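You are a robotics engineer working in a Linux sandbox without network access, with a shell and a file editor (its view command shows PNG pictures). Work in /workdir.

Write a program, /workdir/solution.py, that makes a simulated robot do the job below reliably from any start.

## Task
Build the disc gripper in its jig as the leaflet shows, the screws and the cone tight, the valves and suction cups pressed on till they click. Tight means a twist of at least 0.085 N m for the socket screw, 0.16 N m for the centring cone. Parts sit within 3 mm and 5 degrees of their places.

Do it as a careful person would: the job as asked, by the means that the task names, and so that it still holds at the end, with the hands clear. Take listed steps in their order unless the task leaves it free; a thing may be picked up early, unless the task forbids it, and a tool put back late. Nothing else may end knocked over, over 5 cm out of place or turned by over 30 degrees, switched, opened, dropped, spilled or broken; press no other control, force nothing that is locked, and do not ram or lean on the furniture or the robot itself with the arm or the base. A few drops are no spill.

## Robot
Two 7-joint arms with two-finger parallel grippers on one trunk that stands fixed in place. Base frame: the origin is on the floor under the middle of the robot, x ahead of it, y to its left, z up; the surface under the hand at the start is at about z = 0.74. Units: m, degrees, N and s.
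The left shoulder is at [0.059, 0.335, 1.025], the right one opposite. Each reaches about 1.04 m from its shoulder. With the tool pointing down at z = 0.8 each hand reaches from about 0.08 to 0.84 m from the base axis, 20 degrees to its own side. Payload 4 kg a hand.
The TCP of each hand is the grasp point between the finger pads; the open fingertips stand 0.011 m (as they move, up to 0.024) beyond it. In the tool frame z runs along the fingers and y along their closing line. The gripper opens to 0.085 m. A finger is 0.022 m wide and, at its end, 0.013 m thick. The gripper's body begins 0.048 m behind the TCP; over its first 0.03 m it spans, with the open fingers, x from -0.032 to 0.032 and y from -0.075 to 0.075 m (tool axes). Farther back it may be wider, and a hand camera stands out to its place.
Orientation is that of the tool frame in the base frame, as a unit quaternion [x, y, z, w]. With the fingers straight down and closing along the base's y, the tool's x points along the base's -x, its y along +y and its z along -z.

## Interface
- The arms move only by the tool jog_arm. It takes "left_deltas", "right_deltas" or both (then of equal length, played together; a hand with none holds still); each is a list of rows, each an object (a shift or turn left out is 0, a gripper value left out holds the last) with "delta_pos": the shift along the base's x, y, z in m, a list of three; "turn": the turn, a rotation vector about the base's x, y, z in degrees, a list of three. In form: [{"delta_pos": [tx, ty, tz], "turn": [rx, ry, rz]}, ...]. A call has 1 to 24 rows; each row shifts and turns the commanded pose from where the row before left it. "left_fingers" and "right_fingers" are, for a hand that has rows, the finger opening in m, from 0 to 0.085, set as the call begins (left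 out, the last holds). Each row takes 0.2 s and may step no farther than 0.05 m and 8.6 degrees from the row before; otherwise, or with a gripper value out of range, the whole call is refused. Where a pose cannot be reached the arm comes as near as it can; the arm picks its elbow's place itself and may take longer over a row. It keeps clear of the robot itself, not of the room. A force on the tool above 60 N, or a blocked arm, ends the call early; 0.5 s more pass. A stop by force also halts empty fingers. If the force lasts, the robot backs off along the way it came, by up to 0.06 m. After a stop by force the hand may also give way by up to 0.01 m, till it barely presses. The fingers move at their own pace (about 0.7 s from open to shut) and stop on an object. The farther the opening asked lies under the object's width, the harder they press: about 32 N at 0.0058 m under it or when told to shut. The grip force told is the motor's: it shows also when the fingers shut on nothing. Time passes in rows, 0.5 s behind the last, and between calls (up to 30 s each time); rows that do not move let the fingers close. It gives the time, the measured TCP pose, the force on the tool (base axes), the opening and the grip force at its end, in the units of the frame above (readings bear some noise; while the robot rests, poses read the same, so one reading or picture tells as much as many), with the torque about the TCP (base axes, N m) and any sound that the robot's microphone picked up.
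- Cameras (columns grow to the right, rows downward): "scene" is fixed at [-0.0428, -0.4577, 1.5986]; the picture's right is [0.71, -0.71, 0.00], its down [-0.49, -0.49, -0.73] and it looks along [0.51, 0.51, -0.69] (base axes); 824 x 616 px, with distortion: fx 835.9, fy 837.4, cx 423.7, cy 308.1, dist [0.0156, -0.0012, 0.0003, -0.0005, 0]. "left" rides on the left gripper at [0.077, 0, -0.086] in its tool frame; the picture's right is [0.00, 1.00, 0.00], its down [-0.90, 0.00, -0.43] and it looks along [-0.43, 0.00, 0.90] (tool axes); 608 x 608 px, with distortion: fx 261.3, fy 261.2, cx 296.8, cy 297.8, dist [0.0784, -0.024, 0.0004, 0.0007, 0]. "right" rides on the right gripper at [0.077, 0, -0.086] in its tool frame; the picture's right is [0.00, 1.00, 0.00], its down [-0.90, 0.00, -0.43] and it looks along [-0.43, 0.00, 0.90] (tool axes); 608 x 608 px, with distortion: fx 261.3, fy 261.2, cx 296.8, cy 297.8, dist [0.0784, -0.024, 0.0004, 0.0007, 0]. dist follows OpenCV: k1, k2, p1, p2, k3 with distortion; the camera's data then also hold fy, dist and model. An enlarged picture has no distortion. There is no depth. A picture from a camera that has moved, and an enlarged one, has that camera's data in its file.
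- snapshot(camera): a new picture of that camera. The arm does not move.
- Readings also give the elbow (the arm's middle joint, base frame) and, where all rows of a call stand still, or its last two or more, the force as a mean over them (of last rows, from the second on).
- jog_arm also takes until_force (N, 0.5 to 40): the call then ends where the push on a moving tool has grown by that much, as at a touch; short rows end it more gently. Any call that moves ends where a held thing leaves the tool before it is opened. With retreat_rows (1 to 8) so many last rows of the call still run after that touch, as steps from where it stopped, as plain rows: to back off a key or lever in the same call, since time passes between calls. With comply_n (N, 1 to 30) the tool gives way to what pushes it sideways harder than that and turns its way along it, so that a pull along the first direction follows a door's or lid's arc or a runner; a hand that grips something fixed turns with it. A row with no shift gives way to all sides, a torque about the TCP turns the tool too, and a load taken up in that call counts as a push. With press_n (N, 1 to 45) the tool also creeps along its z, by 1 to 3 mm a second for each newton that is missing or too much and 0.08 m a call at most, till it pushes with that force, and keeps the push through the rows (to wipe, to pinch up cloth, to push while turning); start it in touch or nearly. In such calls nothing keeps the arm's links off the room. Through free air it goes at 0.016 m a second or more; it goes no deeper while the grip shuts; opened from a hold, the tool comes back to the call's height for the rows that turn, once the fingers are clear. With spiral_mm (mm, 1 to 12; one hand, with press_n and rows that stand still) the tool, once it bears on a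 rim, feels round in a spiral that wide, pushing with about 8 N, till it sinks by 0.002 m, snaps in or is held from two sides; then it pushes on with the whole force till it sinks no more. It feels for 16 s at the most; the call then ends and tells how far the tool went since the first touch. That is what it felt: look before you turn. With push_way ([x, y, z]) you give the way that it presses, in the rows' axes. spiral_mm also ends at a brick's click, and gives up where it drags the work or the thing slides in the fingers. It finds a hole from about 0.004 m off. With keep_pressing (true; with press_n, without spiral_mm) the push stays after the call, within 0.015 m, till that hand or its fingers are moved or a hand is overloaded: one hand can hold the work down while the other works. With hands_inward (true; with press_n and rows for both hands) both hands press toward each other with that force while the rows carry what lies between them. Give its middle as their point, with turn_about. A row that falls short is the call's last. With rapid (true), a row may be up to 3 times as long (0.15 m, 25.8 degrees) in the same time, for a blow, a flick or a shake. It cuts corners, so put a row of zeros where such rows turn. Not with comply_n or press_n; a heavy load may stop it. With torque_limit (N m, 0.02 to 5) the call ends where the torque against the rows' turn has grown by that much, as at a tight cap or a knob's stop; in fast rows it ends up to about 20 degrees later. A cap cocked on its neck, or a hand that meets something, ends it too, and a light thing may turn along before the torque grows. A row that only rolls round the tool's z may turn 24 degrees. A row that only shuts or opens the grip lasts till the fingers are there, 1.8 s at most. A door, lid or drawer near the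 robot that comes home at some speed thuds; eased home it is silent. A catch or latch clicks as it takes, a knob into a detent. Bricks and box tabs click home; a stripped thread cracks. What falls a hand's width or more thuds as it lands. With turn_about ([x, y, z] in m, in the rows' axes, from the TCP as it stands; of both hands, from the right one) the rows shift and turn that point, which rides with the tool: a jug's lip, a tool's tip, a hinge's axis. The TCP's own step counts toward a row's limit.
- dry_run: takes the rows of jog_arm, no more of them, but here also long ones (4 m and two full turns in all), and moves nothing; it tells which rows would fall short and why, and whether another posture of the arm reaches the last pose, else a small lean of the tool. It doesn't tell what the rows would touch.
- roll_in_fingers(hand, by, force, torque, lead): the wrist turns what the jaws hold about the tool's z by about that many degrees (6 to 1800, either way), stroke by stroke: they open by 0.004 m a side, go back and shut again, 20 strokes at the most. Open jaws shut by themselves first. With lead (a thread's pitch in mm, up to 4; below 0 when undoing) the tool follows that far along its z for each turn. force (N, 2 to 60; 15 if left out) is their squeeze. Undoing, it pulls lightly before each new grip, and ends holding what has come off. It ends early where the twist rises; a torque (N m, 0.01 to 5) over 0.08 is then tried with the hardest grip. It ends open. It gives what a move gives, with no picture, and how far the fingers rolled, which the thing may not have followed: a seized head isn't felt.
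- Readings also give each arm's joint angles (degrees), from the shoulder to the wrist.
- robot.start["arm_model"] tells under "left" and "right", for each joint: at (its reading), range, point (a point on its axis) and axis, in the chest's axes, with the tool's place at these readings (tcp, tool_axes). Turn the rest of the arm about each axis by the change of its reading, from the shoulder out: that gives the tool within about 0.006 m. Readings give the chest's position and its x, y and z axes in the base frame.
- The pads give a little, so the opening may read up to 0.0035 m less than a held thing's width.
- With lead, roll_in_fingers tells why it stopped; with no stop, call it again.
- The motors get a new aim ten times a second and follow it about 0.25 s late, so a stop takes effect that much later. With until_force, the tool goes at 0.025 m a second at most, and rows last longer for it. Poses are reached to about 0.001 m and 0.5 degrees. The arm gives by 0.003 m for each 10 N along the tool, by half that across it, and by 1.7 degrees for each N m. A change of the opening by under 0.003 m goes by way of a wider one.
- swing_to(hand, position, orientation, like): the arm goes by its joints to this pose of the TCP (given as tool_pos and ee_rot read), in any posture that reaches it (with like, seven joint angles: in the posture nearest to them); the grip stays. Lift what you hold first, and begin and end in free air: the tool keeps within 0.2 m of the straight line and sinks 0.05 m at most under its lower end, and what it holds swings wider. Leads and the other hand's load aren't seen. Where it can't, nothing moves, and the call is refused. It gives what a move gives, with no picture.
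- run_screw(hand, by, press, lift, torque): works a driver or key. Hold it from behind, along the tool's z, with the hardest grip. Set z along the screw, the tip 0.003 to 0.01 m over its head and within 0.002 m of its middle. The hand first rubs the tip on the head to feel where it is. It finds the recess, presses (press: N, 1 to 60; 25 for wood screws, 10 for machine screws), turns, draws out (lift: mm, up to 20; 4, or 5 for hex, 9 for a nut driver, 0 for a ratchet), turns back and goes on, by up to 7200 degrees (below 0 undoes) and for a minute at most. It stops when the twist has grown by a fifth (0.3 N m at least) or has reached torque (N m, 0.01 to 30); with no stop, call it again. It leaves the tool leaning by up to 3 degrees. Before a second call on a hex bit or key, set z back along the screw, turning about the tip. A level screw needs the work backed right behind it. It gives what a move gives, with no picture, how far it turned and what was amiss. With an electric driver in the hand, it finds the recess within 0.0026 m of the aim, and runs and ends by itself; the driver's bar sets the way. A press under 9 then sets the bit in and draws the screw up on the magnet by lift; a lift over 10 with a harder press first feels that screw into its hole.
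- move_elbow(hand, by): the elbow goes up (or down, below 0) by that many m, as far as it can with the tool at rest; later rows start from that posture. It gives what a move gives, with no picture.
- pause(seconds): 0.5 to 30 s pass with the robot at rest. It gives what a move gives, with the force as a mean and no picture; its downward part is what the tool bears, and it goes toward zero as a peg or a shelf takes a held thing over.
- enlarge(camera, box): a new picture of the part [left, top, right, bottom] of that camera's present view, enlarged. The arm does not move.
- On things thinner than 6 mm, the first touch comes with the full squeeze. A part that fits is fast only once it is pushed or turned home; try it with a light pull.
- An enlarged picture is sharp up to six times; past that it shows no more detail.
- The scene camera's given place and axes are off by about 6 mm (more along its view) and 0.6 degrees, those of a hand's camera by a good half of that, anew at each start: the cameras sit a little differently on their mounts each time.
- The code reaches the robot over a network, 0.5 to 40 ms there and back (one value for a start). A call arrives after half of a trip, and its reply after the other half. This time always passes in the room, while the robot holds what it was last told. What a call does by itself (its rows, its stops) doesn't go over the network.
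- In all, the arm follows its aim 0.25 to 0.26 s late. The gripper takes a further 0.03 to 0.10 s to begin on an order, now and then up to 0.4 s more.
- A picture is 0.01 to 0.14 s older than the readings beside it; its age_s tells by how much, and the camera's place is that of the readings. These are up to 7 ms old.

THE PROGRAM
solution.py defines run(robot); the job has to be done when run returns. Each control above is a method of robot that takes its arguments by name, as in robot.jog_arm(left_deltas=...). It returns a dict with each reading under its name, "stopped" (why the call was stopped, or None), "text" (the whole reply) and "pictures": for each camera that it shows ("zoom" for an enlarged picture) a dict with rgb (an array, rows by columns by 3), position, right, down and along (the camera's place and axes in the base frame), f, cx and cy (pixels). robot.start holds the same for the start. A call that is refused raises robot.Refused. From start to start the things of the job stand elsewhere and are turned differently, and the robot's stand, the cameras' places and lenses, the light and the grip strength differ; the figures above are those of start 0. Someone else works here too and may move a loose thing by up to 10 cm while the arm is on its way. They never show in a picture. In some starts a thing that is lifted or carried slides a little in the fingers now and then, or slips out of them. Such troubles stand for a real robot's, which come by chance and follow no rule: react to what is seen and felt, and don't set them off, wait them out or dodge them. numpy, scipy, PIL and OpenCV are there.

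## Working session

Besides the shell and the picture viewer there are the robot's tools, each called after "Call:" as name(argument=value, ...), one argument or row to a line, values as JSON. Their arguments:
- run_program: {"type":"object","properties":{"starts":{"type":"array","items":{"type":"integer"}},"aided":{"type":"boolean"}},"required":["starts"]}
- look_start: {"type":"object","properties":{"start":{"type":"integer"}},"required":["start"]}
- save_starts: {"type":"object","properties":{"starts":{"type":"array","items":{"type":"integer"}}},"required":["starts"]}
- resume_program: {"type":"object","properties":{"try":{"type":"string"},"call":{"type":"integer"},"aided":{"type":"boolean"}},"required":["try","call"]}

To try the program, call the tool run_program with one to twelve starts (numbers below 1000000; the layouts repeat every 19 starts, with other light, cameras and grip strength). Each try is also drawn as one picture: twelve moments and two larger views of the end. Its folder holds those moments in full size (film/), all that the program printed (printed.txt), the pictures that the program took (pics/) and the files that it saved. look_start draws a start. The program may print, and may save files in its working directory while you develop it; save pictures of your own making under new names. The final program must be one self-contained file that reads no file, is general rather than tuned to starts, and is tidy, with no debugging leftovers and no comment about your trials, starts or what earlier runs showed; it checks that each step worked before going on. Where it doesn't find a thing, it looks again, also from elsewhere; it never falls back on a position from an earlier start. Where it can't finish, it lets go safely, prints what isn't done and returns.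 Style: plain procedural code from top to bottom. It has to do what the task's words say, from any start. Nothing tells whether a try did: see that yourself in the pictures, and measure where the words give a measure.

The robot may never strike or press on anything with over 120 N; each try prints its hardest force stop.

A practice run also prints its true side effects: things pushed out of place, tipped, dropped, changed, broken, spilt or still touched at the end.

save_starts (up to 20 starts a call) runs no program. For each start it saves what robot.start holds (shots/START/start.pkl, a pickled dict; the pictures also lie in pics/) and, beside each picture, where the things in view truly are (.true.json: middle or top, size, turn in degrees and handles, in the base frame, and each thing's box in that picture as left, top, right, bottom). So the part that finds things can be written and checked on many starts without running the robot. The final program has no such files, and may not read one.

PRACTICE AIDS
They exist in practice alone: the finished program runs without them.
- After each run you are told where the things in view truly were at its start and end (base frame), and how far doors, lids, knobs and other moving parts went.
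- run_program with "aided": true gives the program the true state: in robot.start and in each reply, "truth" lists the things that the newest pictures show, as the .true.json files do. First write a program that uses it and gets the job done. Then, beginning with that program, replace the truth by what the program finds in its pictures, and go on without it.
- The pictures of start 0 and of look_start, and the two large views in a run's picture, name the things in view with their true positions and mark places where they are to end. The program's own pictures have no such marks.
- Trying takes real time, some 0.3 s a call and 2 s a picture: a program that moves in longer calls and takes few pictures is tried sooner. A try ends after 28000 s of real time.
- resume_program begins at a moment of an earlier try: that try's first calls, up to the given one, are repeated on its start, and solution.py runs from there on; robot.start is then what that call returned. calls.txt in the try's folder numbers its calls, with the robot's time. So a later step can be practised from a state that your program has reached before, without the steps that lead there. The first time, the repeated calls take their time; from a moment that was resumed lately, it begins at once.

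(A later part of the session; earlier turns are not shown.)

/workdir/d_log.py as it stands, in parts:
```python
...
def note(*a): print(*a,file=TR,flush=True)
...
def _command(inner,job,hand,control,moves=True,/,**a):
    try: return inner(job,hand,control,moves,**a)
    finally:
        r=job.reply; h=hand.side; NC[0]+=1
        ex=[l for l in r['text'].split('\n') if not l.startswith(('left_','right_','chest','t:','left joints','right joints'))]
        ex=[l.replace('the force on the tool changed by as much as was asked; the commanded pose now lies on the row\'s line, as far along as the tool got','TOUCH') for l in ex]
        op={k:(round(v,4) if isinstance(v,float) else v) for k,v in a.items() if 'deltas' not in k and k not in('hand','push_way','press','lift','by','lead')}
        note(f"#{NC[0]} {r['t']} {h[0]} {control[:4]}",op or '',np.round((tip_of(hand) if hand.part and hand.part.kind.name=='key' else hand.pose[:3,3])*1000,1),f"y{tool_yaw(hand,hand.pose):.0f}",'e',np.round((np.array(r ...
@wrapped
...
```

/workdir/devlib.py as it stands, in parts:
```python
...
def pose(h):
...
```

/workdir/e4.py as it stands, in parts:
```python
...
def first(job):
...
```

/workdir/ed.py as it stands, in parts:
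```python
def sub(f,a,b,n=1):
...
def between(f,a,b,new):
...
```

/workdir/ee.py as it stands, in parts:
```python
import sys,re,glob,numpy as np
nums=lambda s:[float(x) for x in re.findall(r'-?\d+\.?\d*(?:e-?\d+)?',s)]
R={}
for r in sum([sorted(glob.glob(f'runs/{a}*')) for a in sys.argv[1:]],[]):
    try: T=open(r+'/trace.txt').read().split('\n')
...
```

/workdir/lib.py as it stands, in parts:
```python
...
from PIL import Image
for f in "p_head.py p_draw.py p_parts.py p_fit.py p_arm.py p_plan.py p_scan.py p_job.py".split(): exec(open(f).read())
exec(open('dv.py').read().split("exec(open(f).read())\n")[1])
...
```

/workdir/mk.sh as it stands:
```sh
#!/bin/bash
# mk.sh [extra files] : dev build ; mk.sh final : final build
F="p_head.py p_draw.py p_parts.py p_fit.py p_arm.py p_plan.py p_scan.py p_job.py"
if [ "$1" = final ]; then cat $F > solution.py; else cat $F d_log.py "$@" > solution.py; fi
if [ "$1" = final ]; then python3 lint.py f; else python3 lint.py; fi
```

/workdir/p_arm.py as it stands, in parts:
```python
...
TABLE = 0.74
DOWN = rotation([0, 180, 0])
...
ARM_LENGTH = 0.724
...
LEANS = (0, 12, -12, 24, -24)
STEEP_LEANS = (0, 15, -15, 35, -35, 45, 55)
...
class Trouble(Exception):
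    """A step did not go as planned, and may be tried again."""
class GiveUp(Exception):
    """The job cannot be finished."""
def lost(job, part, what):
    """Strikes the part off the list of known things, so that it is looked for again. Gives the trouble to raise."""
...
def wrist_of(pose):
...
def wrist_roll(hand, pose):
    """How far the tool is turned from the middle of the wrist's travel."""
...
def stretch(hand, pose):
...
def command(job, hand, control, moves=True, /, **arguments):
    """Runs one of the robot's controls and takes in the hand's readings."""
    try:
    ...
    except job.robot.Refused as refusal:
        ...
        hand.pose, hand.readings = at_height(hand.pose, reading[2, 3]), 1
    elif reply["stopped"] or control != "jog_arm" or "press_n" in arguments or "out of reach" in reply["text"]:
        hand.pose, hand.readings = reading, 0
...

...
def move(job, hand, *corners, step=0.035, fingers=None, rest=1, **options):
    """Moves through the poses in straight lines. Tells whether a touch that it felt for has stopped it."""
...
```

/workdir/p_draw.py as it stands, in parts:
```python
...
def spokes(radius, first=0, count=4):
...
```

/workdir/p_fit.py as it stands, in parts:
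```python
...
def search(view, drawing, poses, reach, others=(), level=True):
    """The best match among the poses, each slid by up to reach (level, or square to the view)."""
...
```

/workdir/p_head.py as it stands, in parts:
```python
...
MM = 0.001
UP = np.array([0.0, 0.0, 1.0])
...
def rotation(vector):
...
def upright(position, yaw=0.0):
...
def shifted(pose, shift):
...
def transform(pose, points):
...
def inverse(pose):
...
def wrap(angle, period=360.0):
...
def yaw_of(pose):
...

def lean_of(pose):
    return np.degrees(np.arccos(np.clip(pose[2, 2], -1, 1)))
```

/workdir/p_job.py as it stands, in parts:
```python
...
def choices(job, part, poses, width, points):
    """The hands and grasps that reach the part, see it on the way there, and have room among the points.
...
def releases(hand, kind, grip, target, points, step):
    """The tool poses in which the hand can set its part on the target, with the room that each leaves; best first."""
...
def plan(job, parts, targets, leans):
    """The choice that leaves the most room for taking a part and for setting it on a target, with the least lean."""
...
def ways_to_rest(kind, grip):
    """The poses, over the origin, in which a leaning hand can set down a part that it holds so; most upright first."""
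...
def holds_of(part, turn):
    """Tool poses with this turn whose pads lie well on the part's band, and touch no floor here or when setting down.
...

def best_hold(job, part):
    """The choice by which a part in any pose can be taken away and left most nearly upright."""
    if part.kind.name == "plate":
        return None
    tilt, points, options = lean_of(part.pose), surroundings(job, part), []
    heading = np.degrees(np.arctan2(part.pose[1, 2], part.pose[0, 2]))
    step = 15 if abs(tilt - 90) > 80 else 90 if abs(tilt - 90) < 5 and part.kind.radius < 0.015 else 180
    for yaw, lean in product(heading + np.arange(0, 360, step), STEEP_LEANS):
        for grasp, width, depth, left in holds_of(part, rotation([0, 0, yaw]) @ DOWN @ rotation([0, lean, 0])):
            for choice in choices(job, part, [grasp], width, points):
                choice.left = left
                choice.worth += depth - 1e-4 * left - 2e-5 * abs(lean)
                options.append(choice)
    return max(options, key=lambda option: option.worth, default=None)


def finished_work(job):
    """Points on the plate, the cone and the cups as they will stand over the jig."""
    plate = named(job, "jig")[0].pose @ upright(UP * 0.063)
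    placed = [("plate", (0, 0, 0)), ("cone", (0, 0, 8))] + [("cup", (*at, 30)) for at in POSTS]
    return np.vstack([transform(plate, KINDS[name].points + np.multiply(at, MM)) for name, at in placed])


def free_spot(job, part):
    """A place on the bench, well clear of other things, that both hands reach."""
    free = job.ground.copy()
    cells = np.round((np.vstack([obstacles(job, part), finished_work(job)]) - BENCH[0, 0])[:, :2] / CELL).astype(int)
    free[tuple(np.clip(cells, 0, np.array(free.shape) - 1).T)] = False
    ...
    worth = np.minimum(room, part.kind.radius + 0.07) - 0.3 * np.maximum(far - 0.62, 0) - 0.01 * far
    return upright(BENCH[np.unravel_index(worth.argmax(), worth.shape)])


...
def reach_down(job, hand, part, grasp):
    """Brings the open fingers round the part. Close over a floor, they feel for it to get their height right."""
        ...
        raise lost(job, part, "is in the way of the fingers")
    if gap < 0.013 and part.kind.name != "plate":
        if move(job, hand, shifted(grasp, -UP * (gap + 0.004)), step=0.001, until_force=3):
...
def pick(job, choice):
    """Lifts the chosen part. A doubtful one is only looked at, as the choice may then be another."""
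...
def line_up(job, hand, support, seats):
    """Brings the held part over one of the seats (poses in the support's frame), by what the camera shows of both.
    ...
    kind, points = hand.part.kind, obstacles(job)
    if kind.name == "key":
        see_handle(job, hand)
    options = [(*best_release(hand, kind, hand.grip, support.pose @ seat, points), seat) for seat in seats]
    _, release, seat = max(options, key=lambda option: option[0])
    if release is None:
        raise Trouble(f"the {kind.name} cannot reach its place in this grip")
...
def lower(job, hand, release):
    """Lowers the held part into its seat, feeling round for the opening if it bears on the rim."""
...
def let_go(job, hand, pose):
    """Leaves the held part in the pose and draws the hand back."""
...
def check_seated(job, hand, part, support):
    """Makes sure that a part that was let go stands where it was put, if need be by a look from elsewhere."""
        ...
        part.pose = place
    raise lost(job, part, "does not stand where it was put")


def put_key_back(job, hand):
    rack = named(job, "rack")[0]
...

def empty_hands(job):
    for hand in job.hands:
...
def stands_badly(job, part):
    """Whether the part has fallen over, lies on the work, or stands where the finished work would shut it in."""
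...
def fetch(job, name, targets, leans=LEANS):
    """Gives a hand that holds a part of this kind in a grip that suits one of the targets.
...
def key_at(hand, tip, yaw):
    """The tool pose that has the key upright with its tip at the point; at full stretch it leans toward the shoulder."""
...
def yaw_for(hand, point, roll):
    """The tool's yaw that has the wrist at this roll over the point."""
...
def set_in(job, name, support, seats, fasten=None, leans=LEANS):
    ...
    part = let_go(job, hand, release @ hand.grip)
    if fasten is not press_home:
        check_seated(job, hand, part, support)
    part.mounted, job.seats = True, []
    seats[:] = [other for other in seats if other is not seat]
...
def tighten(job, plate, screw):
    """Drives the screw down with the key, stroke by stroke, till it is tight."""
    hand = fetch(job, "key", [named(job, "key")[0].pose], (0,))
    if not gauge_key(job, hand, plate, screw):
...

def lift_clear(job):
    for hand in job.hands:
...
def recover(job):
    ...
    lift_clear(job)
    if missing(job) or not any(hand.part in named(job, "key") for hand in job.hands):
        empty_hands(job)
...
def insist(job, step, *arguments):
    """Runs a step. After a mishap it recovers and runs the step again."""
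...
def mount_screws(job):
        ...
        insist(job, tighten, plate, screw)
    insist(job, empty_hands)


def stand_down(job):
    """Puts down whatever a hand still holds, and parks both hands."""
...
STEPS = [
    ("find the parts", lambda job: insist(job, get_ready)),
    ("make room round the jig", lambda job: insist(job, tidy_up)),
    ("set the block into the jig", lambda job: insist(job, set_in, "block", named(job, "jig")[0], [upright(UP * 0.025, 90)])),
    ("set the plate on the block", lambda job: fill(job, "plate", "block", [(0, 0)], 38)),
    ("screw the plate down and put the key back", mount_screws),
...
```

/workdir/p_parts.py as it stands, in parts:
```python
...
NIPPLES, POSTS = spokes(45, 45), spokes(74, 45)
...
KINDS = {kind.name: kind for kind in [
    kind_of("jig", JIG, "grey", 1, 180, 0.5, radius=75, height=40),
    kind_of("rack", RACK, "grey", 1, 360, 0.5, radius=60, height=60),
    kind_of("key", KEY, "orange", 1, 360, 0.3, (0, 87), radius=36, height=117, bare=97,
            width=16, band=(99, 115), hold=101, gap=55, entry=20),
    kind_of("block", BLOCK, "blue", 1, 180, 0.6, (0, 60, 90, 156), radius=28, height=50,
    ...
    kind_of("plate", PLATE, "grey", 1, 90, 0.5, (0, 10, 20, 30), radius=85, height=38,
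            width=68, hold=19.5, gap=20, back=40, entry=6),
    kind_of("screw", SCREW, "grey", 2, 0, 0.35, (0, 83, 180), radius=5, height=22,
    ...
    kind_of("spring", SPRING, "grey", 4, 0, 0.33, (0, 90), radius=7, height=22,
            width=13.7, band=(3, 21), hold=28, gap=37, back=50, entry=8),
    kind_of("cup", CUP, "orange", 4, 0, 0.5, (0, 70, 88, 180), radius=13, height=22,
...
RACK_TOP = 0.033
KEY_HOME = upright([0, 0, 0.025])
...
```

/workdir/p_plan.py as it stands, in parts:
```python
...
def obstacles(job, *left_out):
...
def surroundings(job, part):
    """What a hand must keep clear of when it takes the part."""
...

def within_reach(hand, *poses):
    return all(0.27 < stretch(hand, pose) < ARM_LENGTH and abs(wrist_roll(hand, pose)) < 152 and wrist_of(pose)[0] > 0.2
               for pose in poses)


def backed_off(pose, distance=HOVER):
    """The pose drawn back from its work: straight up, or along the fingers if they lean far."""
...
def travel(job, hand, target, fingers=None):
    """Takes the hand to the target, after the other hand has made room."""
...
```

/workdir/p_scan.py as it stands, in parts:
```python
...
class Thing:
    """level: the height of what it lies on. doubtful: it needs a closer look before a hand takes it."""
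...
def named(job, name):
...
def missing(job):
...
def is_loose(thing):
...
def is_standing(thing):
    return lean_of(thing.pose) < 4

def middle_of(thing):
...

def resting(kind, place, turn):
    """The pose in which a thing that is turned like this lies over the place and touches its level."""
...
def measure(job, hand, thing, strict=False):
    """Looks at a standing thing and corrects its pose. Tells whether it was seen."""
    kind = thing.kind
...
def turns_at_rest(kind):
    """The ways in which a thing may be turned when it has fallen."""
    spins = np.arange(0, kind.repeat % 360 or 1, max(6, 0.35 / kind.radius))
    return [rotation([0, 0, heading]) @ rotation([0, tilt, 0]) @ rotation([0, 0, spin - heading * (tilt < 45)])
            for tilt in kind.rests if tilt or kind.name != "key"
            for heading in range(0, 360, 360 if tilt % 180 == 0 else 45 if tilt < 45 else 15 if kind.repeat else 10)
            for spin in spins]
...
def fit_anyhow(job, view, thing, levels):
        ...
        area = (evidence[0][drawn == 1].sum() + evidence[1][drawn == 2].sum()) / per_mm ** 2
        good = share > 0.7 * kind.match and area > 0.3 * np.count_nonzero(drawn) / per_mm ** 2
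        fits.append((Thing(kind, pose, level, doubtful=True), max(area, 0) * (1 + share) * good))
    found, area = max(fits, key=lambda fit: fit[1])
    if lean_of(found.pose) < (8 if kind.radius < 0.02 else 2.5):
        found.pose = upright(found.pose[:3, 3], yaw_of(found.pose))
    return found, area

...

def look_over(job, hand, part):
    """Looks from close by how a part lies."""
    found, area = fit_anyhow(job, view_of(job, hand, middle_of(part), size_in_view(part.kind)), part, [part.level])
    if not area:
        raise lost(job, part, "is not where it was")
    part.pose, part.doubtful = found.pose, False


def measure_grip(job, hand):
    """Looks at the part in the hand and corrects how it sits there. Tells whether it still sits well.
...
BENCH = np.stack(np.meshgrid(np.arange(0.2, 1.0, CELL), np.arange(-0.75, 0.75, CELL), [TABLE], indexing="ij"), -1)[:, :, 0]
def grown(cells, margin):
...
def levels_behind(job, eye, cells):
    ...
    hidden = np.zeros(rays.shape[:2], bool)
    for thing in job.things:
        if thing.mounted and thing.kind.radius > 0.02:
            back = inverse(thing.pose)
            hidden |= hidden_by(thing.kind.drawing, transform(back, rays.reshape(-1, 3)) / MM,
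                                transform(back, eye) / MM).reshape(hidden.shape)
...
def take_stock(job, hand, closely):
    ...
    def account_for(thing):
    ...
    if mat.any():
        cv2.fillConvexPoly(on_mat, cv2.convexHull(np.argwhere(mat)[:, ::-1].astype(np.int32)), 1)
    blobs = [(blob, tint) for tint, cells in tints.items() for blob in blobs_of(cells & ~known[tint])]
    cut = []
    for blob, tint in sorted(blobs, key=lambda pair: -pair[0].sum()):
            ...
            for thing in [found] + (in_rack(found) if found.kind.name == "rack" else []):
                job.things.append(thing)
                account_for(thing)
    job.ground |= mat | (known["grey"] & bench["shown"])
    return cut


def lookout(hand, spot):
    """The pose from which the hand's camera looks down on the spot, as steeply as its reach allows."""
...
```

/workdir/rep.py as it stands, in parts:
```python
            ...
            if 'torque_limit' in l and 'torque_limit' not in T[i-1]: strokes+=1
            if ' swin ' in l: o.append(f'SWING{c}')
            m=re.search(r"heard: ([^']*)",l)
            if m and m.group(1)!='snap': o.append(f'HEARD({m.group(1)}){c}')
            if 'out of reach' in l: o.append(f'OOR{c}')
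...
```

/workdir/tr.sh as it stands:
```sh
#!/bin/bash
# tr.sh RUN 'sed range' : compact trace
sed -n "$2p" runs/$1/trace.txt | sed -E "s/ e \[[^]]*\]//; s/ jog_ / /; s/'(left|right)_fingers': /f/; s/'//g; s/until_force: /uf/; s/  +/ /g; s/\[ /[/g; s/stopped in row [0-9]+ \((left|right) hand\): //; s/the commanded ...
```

```bash
cd /workdir && mkdir -p bak7 && cp p_*.py d_log.py bak7/ && cat ed.py && cat > /tmp/e1.py <<'E'
from ed import *
# ---- head
sub('p_head.py','''def lean_of(pose):
    return np.degrees(np.arccos(np.clip(pose[2, 2], -1, 1)))
''','''def lean_of(pose):
    return np.degrees(np.arccos(np.clip(pose[2, 2], -1, 1)))


def levelled(pose, limit=2.0):
    return upright(pose[:3, 3], yaw_of(pose)) if lean_of(pose) < limit else pose
''')
# ---- parts
sub('p_parts.py','360, 0.3, (0, 87), radius=36','360, 0.3, (0, 87, 180), radius=36')
sub('p_parts.py','width=68, hold=19.5','width=68, hold=18.5')
sub('p_parts.py','gap=37, back=50, entry=8','gap=37, back=50, entry=24')
# ---- arm
sub('p_arm.py','''    for thing in job.things:
        if is_loose(thing) and np.linalg.norm(thing.pose[:2, 3] - job.last_seen[:2]) < part.kind.radius + 0.08:
            thing.doubtful = True
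''','')
# ---- plan
between('p_plan.py','def within_reach','def backed_off','''def within_reach(hand, *poses):
    return all((0.27 if lean_of(pose) > 150 else 0.33) < stretch(hand, pose) < ARM_LENGTH and wrist_of(pose)[0] > 0.2
               and abs(wrist_roll(hand, pose)) < 152 and lean_of(pose) > 121 and pose[2, 0] > -0.66 for pose in poses)


''')
# ---- scan
sub('p_scan.py','return lean_of(thing.pose) < 4','return lean_of(thing.pose) < 2')
sub('p_scan.py','''def resting(kind''','''def neighbours(job, thing, gap):
    """The loose things within the gap of this one, nearest first."""
    def distance(other):
        return np.linalg.norm((middle_of(other) - middle_of(thing))[:2]) - other.kind.radius - thing.kind.radius

    return sorted((other for other in job.things if other is not thing and is_loose(other) and distance(other) < gap),
                  key=distance)


def resting(kind''')
sub('p_scan.py','"""Looks at a standing thing and corrects','"""Looks at a thing whose pose is nearly known and corrects')
sub('p_scan.py','''    spins = np.arange(0, kind.repeat % 360 or 1, max(6, 0.35 / kind.radius))
''','''    if kind.name == "key":
        return [rotation([0, 0, heading]) @ rotation([0, tilt, 0])
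                for tilt in (55, 72, 87, 103, 120, 150, 180) for heading in range(0, 360, 6)]
    spins = np.arange(0, kind.repeat or 1, max(6, 0.35 / kind.radius))
''')
sub('p_scan.py','for tilt in kind.rests if tilt or kind.name != "key"\n','for tilt in kind.rests\n')
sub('p_scan.py','''        good = share > 0.7 * kind.match and area > 0.3 * np.count_nonzero(drawn) / per_mm ** 2
''','''        fringe = ndimage.binary_dilation(drawn, iterations=5) & ~ndimage.binary_dilation(drawn, iterations=2)
        good = (share > 0.7 * kind.match and area > 0.3 * np.count_nonzero(drawn) / per_mm ** 2
                and np.count_nonzero(evidence[0][fringe] > 0) < 0.4 * fringe.sum())
''')
sub('p_scan.py','''    if lean_of(found.pose) < (8 if kind.radius < 0.02 else 2.5):
        found.pose = upright(found.pose[:3, 3], yaw_of(found.pose))
''','''    found.pose = levelled(found.pose, 2 if kind.name == "plate" else 8)
''')
sub('p_scan.py','''    part.pose, part.doubtful = found.pose, False
''','''    part.pose = found.pose
''')
sub('p_scan.py','''        cv2.fillConvexPoly(on_mat, cv2.convexHull(np.argwhere(mat)[:, ::-1].astype(np.int32)), 1)
''','''        cv2.fillConvexPoly(on_mat, cv2.convexHull(np.argwhere(mat)[:, ::-1].astype(np.int32)), 1)
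    on_mat = ~grown(bench["shown"] & (on_mat == 0), 0.005)
''')
sub('p_scan.py','''                job.things.append(thing)
                account_for(thing)
''','''                job.things.append(thing)
                account_for(thing)
            for thing in neighbours(job, found, 0.015) if closely else ():
                look_over(job, hand, thing)
                thing.doubtful = True
                account_for(thing)
''')
# ---- job
between('p_job.py','def best_hold','def finished_work','''def best_hold(job, part):
    """The choice by which a part in any pose can be taken away and left most nearly upright."""
    kind, tilt, options = part.kind, lean_of(part.pose), []
    if kind.name == "plate":
        return None
    overhang = kind.points[kind.points[:, 2] < kind.band[0] - 0.045]
    points = np.vstack([surroundings(job, part), transform(part.pose, overhang)])
    heading = np.degrees(np.arctan2(part.pose[1, 2], part.pose[0, 2]))
    step = 15 if abs(tilt - 90) > 80 else 90 if abs(tilt - 90) < 5 and kind.radius < 0.015 else 180
    if kind.name == "key":
        heading, step = yaw_of(part.pose), 180
    for yaw, lean in product(heading + np.arange(0, 360, step), STEEP_LEANS):
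        for grasp, width, depth, left in holds_of(part, rotation([0, 0, yaw]) @ DOWN @ rotation([0, lean, 0])):
            for choice in choices(job, part, [grasp], width, points):
                choice.left = left
                choice.worth += depth - 1e-4 * left - 2e-5 * abs(lean)
                if kind.name == "key":
                    choice.worth -= 0.01 * np.linalg.norm(choice.hand.shoulder - key_home(job)[:3, 3])
                options.append(choice)
    return max(options, key=lambda option: option.worth, default=None)


def key_home(job):
    return named(job, "rack")[0].pose @ KEY_HOME


''')
sub('p_job.py','''def free_spot(job, part):
    """A place on the bench, well clear of other things, that both hands reach."""''','''def free_spots(job, part):
    """Places on the bench that are well clear of other things; first those that both hands reach with ease."""''')
sub('p_job.py','''    return upright(BENCH[np.unravel_index(worth.argmax(), worth.shape)])
''','''    worth[room < part.kind.radius + 0.025] = -np.inf
    spots = []
    while len(spots) < 30 and worth.max() > -np.inf:
        spots.append(upright(BENCH[np.unravel_index(worth.argmax(), worth.shape)]))
        worth[np.linalg.norm(BENCH - spots[-1][:3, 3], axis=-1) < 0.07] = -np.inf
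    return spots
''')
sub('p_job.py','if gap < 0.013 and part.kind.name != "plate":','if gap < 0.013 and (is_standing(part) or part.kind.name != "plate"):')
sub('p_job.py','''        look_over(job, hand, part)
        return
    grip = inverse(grasp) @ part.pose
    if is_standing(part):
        if not measure(job, hand, part):
            raise lost(job, part, "is not where it was")
        grasp = upright(part.pose[:3, 3], yaw_of(part.pose)) @ inverse(grip)
    reach_down(job, hand, part, grasp)
''','''        part.doubtful = False
        return look_over(job, hand, part)
    grip = inverse(grasp) @ part.pose
    if not measure(job, hand, part) and is_standing(part):
        raise lost(job, part, "is not where it was")
    reach_down(job, hand, part, levelled(part.pose) @ inverse(grip))
''')
sub('p_job.py','''    raise lost(job, part, "does not stand where it was put")
''','''    if part.mounted:
        raise GiveUp(f"the {part.kind.name} is fast but not in its place")
    raise lost(job, part, "does not stand where it was put")
''')
sub('p_job.py','''    if fasten is not press_home:
        check_seated(job, hand, part, support)
''','''    part.mounted = bool(fasten)
    if fasten is not press_home:
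        check_seated(job, hand, part, support)
''')
between('p_job.py','def put_key_back','def empty_hands','''def feel_for_tube(job, hand, release):
    """Lowers the key at spots round the aim till its tip finds the tube. Gives the tool pose in which it sits there."""
    travel(job, hand, shifted(release, UP * 0.055))
    for offset in np.vstack([(0, 0), *(spokes(0.0028 * ring, 0, 6 * ring) for ring in (1, 2, 3))]):
        aim = shifted(release, np.r_[offset, 0])
        move(job, hand, shifted(aim, UP * 0.042), step=0.005)
        move(job, hand, aim, step=0.002, until_force=3)
        if hand.pose[2, 3] - aim[2, 3] < hand.part.kind.entry:
            return aim
        move(job, hand, shifted(aim, UP * 0.042), step=0.005, rest=0)
    raise Trouble("the key finds no way into its tube")


def put_key_back(job, hand):
    """Stands the held key in its tube. Tells whether the hand's grip allows that."""
    rack = named(job, "rack")[0]
    if hand.width == hand.part.kind.width:
        _, release = line_up(job, hand, rack, [KEY_HOME])
        lower(job, hand, release)
    else:
        options = releases(hand, hand.part.kind, hand.grip, key_home(job), obstacles(job), 15)
        if not options or options[0][0] < 0.003:
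            return False
        release = feel_for_tube(job, hand, options[0][1])
    key = let_go(job, hand, levelled(release @ hand.grip, 10))
    key.racked, key.level = True, TABLE + RACK_TOP
    check_seated(job, hand, key, rack)
    return True


def release_on_bench(job, hand):
    """A tool pose that leaves the held part on a free spot: upright, or else so that the next grip can right it."""
    kind, fallback = hand.part.kind, None
    spots, points = free_spots(job, hand.part), obstacles(job)
    for rest in ways_to_rest(kind, hand.grip):
        stands = lean_of(rest) < 2
        options = [] if stands and kind.name == "key" else (
            release for spot in spots
            for room, release in releases(hand, kind, hand.grip @ inverse(rest), spot, points, 15)[::3] if room > 0.003)
        for _, release in zip(range(16), options):
            sequel = None if stands else best_hold(job, Thing(kind, release @ hand.grip))
            if stands or sequel and sequel.left < lean_of(rest) - 30:
                return release
            fallback = release if fallback is None else fallback
    if fallback is None:
        raise Trouble(f"there is no place to put the {kind.name} down")
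    return fallback


def put_down(job, hand):
    """Leaves the held thing on a free spot of the bench, or the key in its tube."""
    if hand.part.kind.name == "key" and put_key_back(job, hand):
        return
    release = release_on_bench(job, hand)
    travel(job, hand, shifted(release, UP * 0.025))
    move(job, hand, shifted(release, -UP * 0.006), step=0.002, until_force=4)
    part = let_go(job, hand, release @ hand.grip)
    part.level = TABLE
    look_over(job, hand, part)
    part.doubtful = not is_standing(part)


def shift_part(job, part):
    """Makes one move toward having the part stand on a free spot. If it is hemmed in, a neighbour goes first."""
    for thing in [part] + neighbours(job, part, 0.05):
        choice = plan(job, [thing], free_spots(job, thing)[:3], LEANS) or best_hold(job, thing)
        if choice:
            pick(job, choice)
            return empty_hands(job)
    raise GiveUp(f"no hand can get at a {part.kind.name}")


''')
sub('p_job.py','hand = fetch(job, "key", [named(job, "key")[0].pose], (0,))','hand = fetch(job, "key", [key_home(job)], (0,))')
sub('p_job.py','''def lift_clear(job):''','''def return_key(job):
    """Has the key end in its tube, with its handle turned as it was found."""
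    empty_hands(job)
    if abs(wrap(yaw_of(named(job, "key")[0].pose) - yaw_of(key_home(job)), 180)) > 15:
        put_down(job, fetch(job, "key", [key_home(job)], (0,)))


def lift_clear(job):''')
sub('p_job.py','    insist(job, empty_hands)\n','    insist(job, return_key)\n')
sub('p_job.py','if missing(job) or not any(hand.part in named(job, "key") for hand in job.hands):','if missing(job) or not any(hand.part in named(job, "key") and hand.width < 0.02 for hand in job.hands):')
sub('d_log.py',"'o',r[h+'_opening'],","'J',np.round(r[h+'_joint angles']).astype(int).tolist(),'E',r[h+'_elbow'][2],'o',r[h+'_opening'],")
sub('tr.sh','''s/ jog_ / /;''','''s/ jog_ / /; ${J:+#}s/ J \\[[^]]*\\] E [^ ]*//;''') if 0 else None
E
python3 /tmp/e1.py 2>&1 | tail -3 || true; cp /tmp/e1.py ./e_tmp.py; git status 2>/dev/null | head -1; cat x_drift.py | head -30
```

```text
def sub(f,a,b,n=1):
    s=open(f).read(); assert a in s,(f,a); assert n==0 or s.count(a)==n,(f,a,s.count(a)); open(f,'w').write(s.replace(a,b))
def between(f,a,b,new):
    s=open(f).read(); i=s.index(a); j=s.index(b,i) if b else len(s); open(f,'w').write(s[:i]+new+s[j:])
def blend_in(hand,m): pass
def run(robot):
    job = SimpleNamespace(robot=robot, reply=robot.start, things=[], clicked=False, wall=np.zeros((0, 3)), hands=[new_hand(robot.start, side) for side in ("left", "right")])
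    for hand in job.hands: move(job, hand, parked(hand), fingers=0.03)
    hand=job.hands[1]; rng=np.random.default_rng(1)
    def rep(tag,E):
        E=np.array(E); print(tag,'means by quarter',[q.mean(0)[:3].round(1).tolist() for q in np.array_split(E,4)],'sd of diff/1.41',(np.diff(E,axis=0).std(0)/1.41).round(2), 'rot',E[-5:,3:].mean(0).round(2))
    e=lambda:difference(read_pose(job.reply,'right'),hand.pose)*[1e3,1e3,1e3,1,1,1]
    E=[]
    for i in range(40):
        p=[rng.uniform(.38,.6),rng.uniform(-.35,0),rng.uniform(.92,.97)]
        move(job,hand,tool_pose(p,yaw_for(hand,p,rng.uniform(-140,140))),step=0.04); E.append(e())
    rep('travel',E); E=[]; p=np.array([.55,-.05,.92]); move(job,hand,tool_pose(p,yaw_for(hand,p,130)))
    for i in range(32):
        move(job,hand,tool_pose(p,yaw_for(hand,p,-150 if i%2==0 else 130))); E.append(e())
    rep('turn',E); rep('turn even',E[::2]); E=[]
    for i in range(32):
        move(job,hand,shifted(hand.pose,np.array([.05,0,-.018])*(-1)**i),step=.015,rest=0); E.append(e())
    rep('short',E); rep('short even',E[::2]); E=[]
    for i in range(32):
        move(job,hand,shifted(hand.pose,np.array([0,0,-.008])*(-1)**i),step=.002,rest=0); E.append(e())
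    rep('tiny',E); E=[]
    for i in range(32):
        move(job,hand,shifted(hand.pose,np.array([0.001,0,0])*(-1)**i),step=.002,rest=0); E.append(e())
    rep('1mm',E)
```

```bash
cd /workdir && rm e_tmp.py; grep -c -E "levelled|free_spots|neighbours" p_*.py | tr '\n' ' '; sed -i 's#s/ jog_ / /;#s/ jog_ / /; s/ (J) \\[([^]]*)\\] E ([^ ]*)/${J:+ J[\\2] E\\3}/;#' tr.sh && cat > x_drop.py <<'E'

ORDER=None
DROP=[0]; RNG=[None]
@wrapped
def _command(inner,job,hand,control,moves=True,/,**a):
    k=hand.side+'_deltas'
    if DROP[0] and hand.part and control=='jog_arm' and np.any([r['delta_pos'] for r in a[k]]):
        DROP[0]-=1
        if not DROP[0]:
            n=int(RNG[0].integers(1,max(2,len(a[k])-1))); rows=a[k]; fk=hand.side+'_fingers'
            r=job.robot.jog_arm(**{k:rows[:n]}); note('DROP',hand.part.kind.name,r[hand.side+'_tool_pos'])
            job.robot.jog_arm(**{k:rows[n:] or rows[-1:],fk:min(.085,hand.width+.012)})
            return inner(job,hand,control,moves,**{k:[{}]*5,fk:0.0})
    return inner(job,hand,control,moves,**a)
def dropping(job,name,support,seats):
    job.seats = [Thing(KINDS[name], support.pose @ seat, support.pose[2, 3] + max(seat[2, 3], 0.008)) for seat in seats]
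    if name=='key': job.seats=[]
    hand=fetch(job,name,[support.pose@s for s in seats],(0,) if name in('key','cone') else LEANS)
    DROP[0]=1
    if name=='key':
        plate=named(job,'plate')[0]; travel(job,hand,key_at(hand,plate.pose[:3,3]+UP*.045,yaw_for(hand,plate.pose[:3,3],120)))
    else: line_up(job,hand,support,seats)
def once(job,*a):
    if not job.mishaps: dropping(job,*a)
    elif a[0]=='key': return_key(job)
def drops(job):
    RNG[0]=np.random.default_rng(int(abs(job.robot.start['left_tool_pos'][0])*1e4)); plate=named(job,'plate')[0]; up=lambda P,h:[upright(np.r_[p,h]*MM) for p in P]
    W=dict(key=(named(job,'rack')[0],[KEY_HOME]),screw=(plate,up(spokes(19),-1.7)),cone=(plate,up([(0,0)],8)),valve=(plate,up(NIPPLES,8)),spring=(plate,up(POSTS,8)),cup=(plate,up(POSTS,30)))
    for name in ORDER or W:
        note('TEST',name)
        try: insist(job,once,name,*W[name]); note('RESULT',name,'ok')
        except GiveUp as e:
            note('RESULT',name,'FAIL',e); print('FAIL',name,e); stand_down(job)
            for n in missing(job): KINDS[n].count-=1
            for t in job.things:
                if is_loose(t) and stands_badly(job,t): t.mounted=True
STEPS[4:]=[('drops',drops)]
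E
./mk.sh x_drop.py && cat > dr.py <<'E'
# dr.py RUNprefix : compact story of drop tests
import sys,re,glob
for r in sum([sorted(glob.glob(f'runs/{a}*')) for a in sys.argv[1:]],[]):
    T=open(r+'/trace.txt').read().split('\n'); o=''; t=0; on=False
    for l in T:
        w=l.split()
        if l.startswith('#'):
            t=float(w[1]); c=w[0]
            if on and ' swin ' in l: o+=f' SWING{c}'
            if on and 'out of reach' in l: o+=f' OOR{c}'
            m=re.search(r"heard: ([^']*)",l)
            if on and m: o+=f' ({m.group(1)})'
        elif w[:1]==['TEST']: on=True; t0=t; o+=f'\n {w[1]}:'
        elif not on:
            if 'TROUBLE' in l: o+=' !!'+l[11:]
        elif w[:1]==['DROP']: o+=' drop@'+','.join(str(round(float(x)*1e3)) for x in re.findall(r'-?\d+\.?\d*',l))
        elif w[:1]==['RESULT']: o+=f' => {" ".join(w[2:])} {t-t0:.0f}s'
        elif w[:1]==['anyhow']:
            n=re.findall(r'-?\d+\.?\d*',l); f=[round(float(x)) for x in n]
            o+=f' <{w[1]}{f[0]} {f[1]},{f[2]},{f[3]} t{f[4]}'+(' NONE' if not f[7] else '')+'>'
        elif w[:1]==['=h']: o+=' h:'+(w[1] if 'None' in l else '')+('None' if 'None' in l else w[3][2]+w[5]+'>'+w[7][:-1])
        elif 'TROUBLE' in l and not (o.split()[-1].startswith('drop@') or o.endswith(')')): o+=f' !!{c} '+l[11:60]
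        elif 'UNSEEN' in l: o+=f' UNSEEN:{w[1]}{w[2]}'
    o=re.sub(r'( h:\S+)\1+',r'\1*',o)
    print(r[5:],o)
E
```

```text
p_arm.py:0 p_draw.py:0 p_fit.py:0 p_head.py:1 p_job.py:6 p_parts.py:0 p_plan.py:0 p_scan.py:4 build ok
```

Call:
run_program(
  starts=[0,2,4,6],
)

```text
start 0: the program ran to its end; ended at 1363 s after 514 calls; force stops 0; side effects: none; picture: runs/032_start0/film.png
truly, at the start (base frame, m): wrist block middle [0.47, 0.121, 0.765], turned -127.0 degrees; cross plate middle [0.603, 0.336, 0.759], turned -65.0 degrees; coil spring middle [0.561, -0.187, 0.751], turned -10.0 degrees; coil spring middle [0.35, -0.256, 0.751], turned -157.0 degrees; coil spring middle [0.601, -0.078, 0.751], turned 79.0 degrees; coil spring middle [0.649, -0.153, 0.751], turned -12.0 degrees; socket screw middle [0.588, -0.17, 0.775], turned -90.0 degrees; socket screw middle [0.588, -0.21, 0.775], turned -90.0 degrees; centring cone middle [0.42, 0.384, 0.764], turned 123.0 degrees; red air valve middle [0.547, 0.186, 0.752], turned 161.0 degrees; red air valve middle [0.389, 0.22, 0.752], turned 163.0 degrees; red air valve middle [0.372, 0.478, 0.752], turned -36.0 degrees; red air valve middle [0.58, -0.004, 0.752], turned -48.0 degrees; suction cup middle [0.593, 0.197, 0.751], turned -33.0 degrees; suction cup middle [0.651, -0.09, 0.751], turned 74.0 degrees; suction cup middle [0.62, 0.037, 0.751], turned 99.0 degrees
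truly, at the end (base frame, m): wrist block middle [0.468, 0.02, 0.79], turned -90.0 degrees; cross plate middle [0.467, 0.02, 0.822], turned -90.0 degrees; coil spring middle [0.561, -0.187, 0.751], turned -10.0 degrees; coil spring middle [0.35, -0.256, 0.751], turned -157.0 degrees; coil spring middle [0.601, -0.078, 0.751], turned 79.0 degrees; coil spring middle [0.614, -0.047, 0.751], turned -48.0 degrees; socket screw middle [0.569, -0.098, 0.751], turned -57.0 degrees; socket screw middle [0.588, -0.21, 0.775], turned -90.0 degrees; centring cone middle [0.378, -0.12, 0.759], turned 25.0 degrees; red air valve middle [0.547, 0.186, 0.752], turned 161.0 degrees; red air valve middle [0.376, 0.156, 0.747], turned -150.0 degrees; red air valve middle [0.372, 0.478, 0.752], turned -36.0 degrees; red air valve middle [0.58, -0.004, 0.752], turned -48.0 degrees; suction cup middle [0.594, 0.196, 0.751], turned -37.0 degrees; suction cup middle [0.651, -0.09, 0.751], turned 74.0 degrees; suction cup middle [0.62, 0.037, 0.751], turned 99.0 degrees
Trying again, as the key has slipped from the fingers.
Trying again, as the key does not stand where it was put.
Trying again, as the screw has slipped from the fingers.
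Trying again, as the cone has slipped from the fingers.
FAIL cone a part cannot be stood up
Trying again, as the valve has slipped from the fingers.
Trying again, as the right arm does not reach [0.35 0.19 0.8 ].
Trying again, as the right arm does not reach [0.35 0.19 0.8 ].
Trying again, as the right arm does not reach [0.36 0.19 0.8 ].
Trying again, as the right arm does not reach [0.35 0.19 0.8 ].
Trying again, as the right arm does not reach [0.36 0.19 0.8 ].
Trying again, as the right arm does not reach [0.35 0.19 0.8 ].
Trying again, as the right arm does not reach [0.35 0.19 0.8 ].
Trying again, as the right arm does not reach [0.36 0.19 0.8 ].
Trying again, as the right arm does not reach [0.36 0.19 0.8 ].
Trying again, as the right arm does not reach [0.35 0.19 0.8 ].
Trying again, as the right arm does not reach [0.35 0.19 0.8 ].
FAIL valve a step keeps failing
Trying again, as the spring has slipped from the fingers.
Trying again, as the cup has slipped from the fingers.

start 2: the program ran to its end; ended at 1524 s after 618 calls; force stops 0; side effects: none; picture: runs/032_start2/film.png
truly, at the start (base frame, m): wrist block middle [0.379, 0.034, 0.765], turned 84.0 degrees; cross plate middle [0.471, 0.168, 0.759], turned 1.0 degrees; coil spring middle [0.342, -0.072, 0.751], turned -77.0 degrees; coil spring middle [0.626, -0.078, 0.751], turned -41.0 degrees; coil spring middle [0.587, -0.197, 0.751], turned 79.0 degrees; coil spring middle [0.44, -0.533, 0.751], turned -53.0 degrees; socket screw middle [0.588, -0.32, 0.775], turned -90.0 degrees; socket screw middle [0.588, -0.36, 0.775], turned -90.0 degrees; centring cone middle [0.351, -0.211, 0.764], turned -59.0 degrees; red air valve middle [0.532, -0.033, 0.752], turned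 64.0 degrees; red air valve middle [0.368, 0.279, 0.752], turned -144.0 degrees; red air valve middle [0.516, -0.09, 0.752], turned -133.0 degrees; red air valve middle [0.445, -0.005, 0.752], turned 37.0 degrees; suction cup middle [0.444, -0.244, 0.751], turned 89.0 degrees; suction cup middle [0.39, -0.401, 0.751], turned -94.0 degrees; suction cup middle [0.607, -0.143, 0.751], turned 139.0 degrees
truly, at the end (base frame, m): wrist block middle [0.468, -0.13, 0.79], turned 90.0 degrees; cross plate middle [0.469, -0.13, 0.822], turned 0.0 degrees; coil spring middle [0.491, -0.067, 0.751], turned -82.0 degrees; coil spring middle [0.626, -0.078, 0.751], turned -41.0 degrees; coil spring middle [0.587, -0.197, 0.751], turned 79.0 degrees; coil spring middle [0.44, -0.533, 0.751], turned -53.0 degrees; socket screw middle [0.542, -0.322, 0.751], turned -90.0 degrees; socket screw middle [0.588, -0.36, 0.775], turned -90.0 degrees; centring cone middle [0.385, 0.162, 0.764], turned 166.0 degrees; red air valve middle [0.471, 0.077, 0.752], turned 49.0 degrees; red air valve middle [0.368, 0.279, 0.752], turned -144.0 degrees; red air valve middle [0.539, 0.002, 0.752], turned -87.0 degrees; red air valve middle [0.443, -0.011, 0.752], turned 38.0 degrees; suction cup middle [0.444, -0.244, 0.751], turned 89.0 degrees; suction cup middle [0.39, -0.401, 0.751], turned -94.0 degrees; suction cup middle [0.607, -0.143, 0.751], turned 139.0 degrees
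Trying again, as the key has slipped from the fingers.
Trying again, as the key is not where it was.
Trying again, as the key does not stand where it was put.
Trying again, as the screw has slipped from the fingers.
Trying again, as the screw is not between the fingers.
Trying again, as the screw is not where it was.
Trying again, as the screw is not between the fingers.
Trying again, as the screw is not where it was.
Trying again, as the screw is not between the fingers.
Trying again, as the screw is not where it was.
Trying again, as the screw is not where it was.
Trying again, as the cone is not where it was.
Trying again, as the valve has slipped from the fingers.
Trying again, as the spring has slipped from the fingers.
FAIL spring no hand can get at a spring
Trying again, as the cup has slipped from the fingers.

start 4: the program ran to its end; ended at 1143 s after 471 calls; force stops 1, the hardest at 66 N; side effects: none; picture: runs/032_start4/film.png
truly, at the start (base frame, m): wrist block middle [0.411, 0.077, 0.765], turned -28.0 degrees; cross plate middle [0.623, 0.282, 0.759], turned -56.0 degrees; coil spring middle [0.681, -0.063, 0.751], turned -60.0 degrees; coil spring middle [0.476, -0.101, 0.751], turned 105.0 degrees; coil spring middle [0.442, -0.216, 0.751], turned 129.0 degrees; coil spring middle [0.435, -0.14, 0.751], turned -48.0 degrees; socket screw middle [0.638, -0.12, 0.775], turned -90.0 degrees; socket screw middle [0.638, -0.16, 0.775], turned -90.0 degrees; centring cone middle [0.693, 0.039, 0.764], turned 132.0 degrees; red air valve middle [0.474, 0.321, 0.752], turned -25.0 degrees; red air valve middle [0.6, 0.414, 0.752], turned 132.0 degrees; red air valve middle [0.416, 0.254, 0.752], turned 92.0 degrees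; red air valve middle [0.582, 0.152, 0.752], turned 89.0 degrees; suction cup middle [0.701, -0.209, 0.751], turned 1.0 degrees; suction cup middle [0.527, -0.235, 0.751], turned 34.0 degrees; suction cup middle [0.385, -0.186, 0.751], turned -137.0 degrees
truly, at the end (base frame, m): wrist block middle [0.518, 0.07, 0.79], turned -89.0 degrees; cross plate middle [0.518, 0.07, 0.822], turned -89.0 degrees; coil spring middle [0.681, -0.063, 0.751], turned -60.0 degrees; coil spring middle [0.413, 0.181, 0.751], turned -61.0 degrees; coil spring middle [0.442, -0.216, 0.751], turned 129.0 degrees; coil spring middle [0.495, 0.221, 0.751], turned 96.0 degrees; socket screw middle [0.515, -0.008, 0.744], turned -129.0 degrees; socket screw middle [0.638, -0.16, 0.775], turned -90.0 degrees; centring cone middle [0.521, -0.102, 0.764], turned -49.0 degrees; red air valve middle [0.474, 0.321, 0.752], turned -25.0 degrees; red air valve middle [0.513, 0.426, 0.752], turned 135.0 degrees; red air valve middle [0.416, 0.254, 0.752], turned 92.0 degrees; red air valve middle [0.582, 0.152, 0.752], turned 89.0 degrees; suction cup middle [0.701, -0.209, 0.751], turned 1.0 degrees; suction cup middle [0.527, -0.235, 0.751], turned 34.0 degrees; suction cup middle [0.385, -0.186, 0.751], turned -137.0 degrees
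Trying again, as the key has slipped from the fingers.
Trying again, as the screw has slipped from the fingers.
FAIL screw no hand can get at a screw
Trying again, as the cone has slipped from the fingers.
Trying again, as the cone has slipped from the fingers.
Trying again, as the cone is not where it was.
Trying again, as the cone has slipped from the fingers.
Trying again, as the valve is not where it was.
Trying again, as the spring has slipped from the fingers.
Trying again, as the left arm was stopped: stopped in row 14 (left hand): the force on the tool passed its limit at 66 N (the readings are from after the stop); the commanded pose is now the measured one.

start 6: the program ran to its end; ended at 1579 s after 635 calls; force stops 0; side effects: none; picture: runs/032_start6/film.png
truly, at the start (base frame, m): wrist block middle [0.392, 0.127, 0.765], turned -81.0 degrees; cross plate middle [0.536, 0.253, 0.759], turned 117.0 degrees; coil spring middle [0.581, 0.095, 0.751], turned -134.0 degrees; coil spring middle [0.444, -0.174, 0.751], turned -148.0 degrees; coil spring middle [0.516, -0.413, 0.751], turned 97.0 degrees; coil spring middle [0.534, -0.366, 0.751], turned -72.0 degrees; socket screw middle [0.588, -0.17, 0.775], turned -90.0 degrees; socket screw middle [0.588, -0.21, 0.775], turned -90.0 degrees; centring cone middle [0.39, 0.276, 0.764], turned 115.0 degrees; red air valve middle [0.375, 0.362, 0.752], turned -93.0 degrees; red air valve middle [0.379, 0.217, 0.752], turned 74.0 degrees; red air valve middle [0.35, 0.458, 0.752], turned -18.0 degrees; red air valve middle [0.531, 0.107, 0.752], turned -101.0 degrees; suction cup middle [0.536, -0.08, 0.751], turned -60.0 degrees; suction cup middle [0.47, -0.097, 0.751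], turned -169.0 degrees; suction cup middle [0.617, 0.041, 0.751], turned -39.0 degrees
truly, at the end (base frame, m): wrist block middle [0.468, 0.02, 0.79], turned -90.0 degrees; cross plate middle [0.467, 0.02, 0.822], turned 90.0 degrees; coil spring middle [0.581, 0.095, 0.751], turned -134.0 degrees; coil spring middle [0.449, -0.198, 0.747], turned -32.0 degrees; coil spring middle [0.516, -0.413, 0.751], turned 97.0 degrees; coil spring middle [0.564, 0.011, 0.751], turned -98.0 degrees; socket screw middle [0.6, -0.006, 0.744], turned -3.0 degrees; socket screw middle [0.588, -0.21, 0.775], turned -90.0 degrees; centring cone middle [0.618, 0.004, 0.764], turned 102.0 degrees; red air valve middle [0.375, 0.362, 0.752], turned -93.0 degrees; red air valve middle [0.372, 0.154, 0.752], turned -98.0 degrees; red air valve middle [0.35, 0.458, 0.752], turned -18.0 degrees; red air valve middle [0.531, 0.107, 0.752], turned -101.0 degrees; suction cup middle [0.536, -0.08, 0.751], turned -60.0 degrees; suction cup middle [0.47, -0.097, 0.751], turned -169.0 degrees; suction cup middle [0.374, -0.112, 0.751], turned -134.0 degrees
Trying again, as the key has slipped from the fingers.
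FAIL key a part cannot be stood up
Trying again, as the screw has slipped from the fingers.
Trying again, as the screw is not where it was.
Trying again, as the screw is not where it was.
Trying again, as the screw is not where it was.
Trying again, as the screw is not where it was.
Trying again, as the screw is not where it was.
Trying again, as the screw is not where it was.
Trying again, as the screw is not where it was.
Trying again, as the screw is not where it was.
Trying again, as the screw is not where it was.
Trying again, as the screw is not where it was.
Trying again, as the screw is not where it was.
FAIL screw a step keeps failing
Trying again, as the cone has slipped from the fingers.
Trying again, as the valve has slipped from the fingers.
Trying again, as the spring has slipped from the fingers.
Trying again, as the cup has slipped from the fingers.
```

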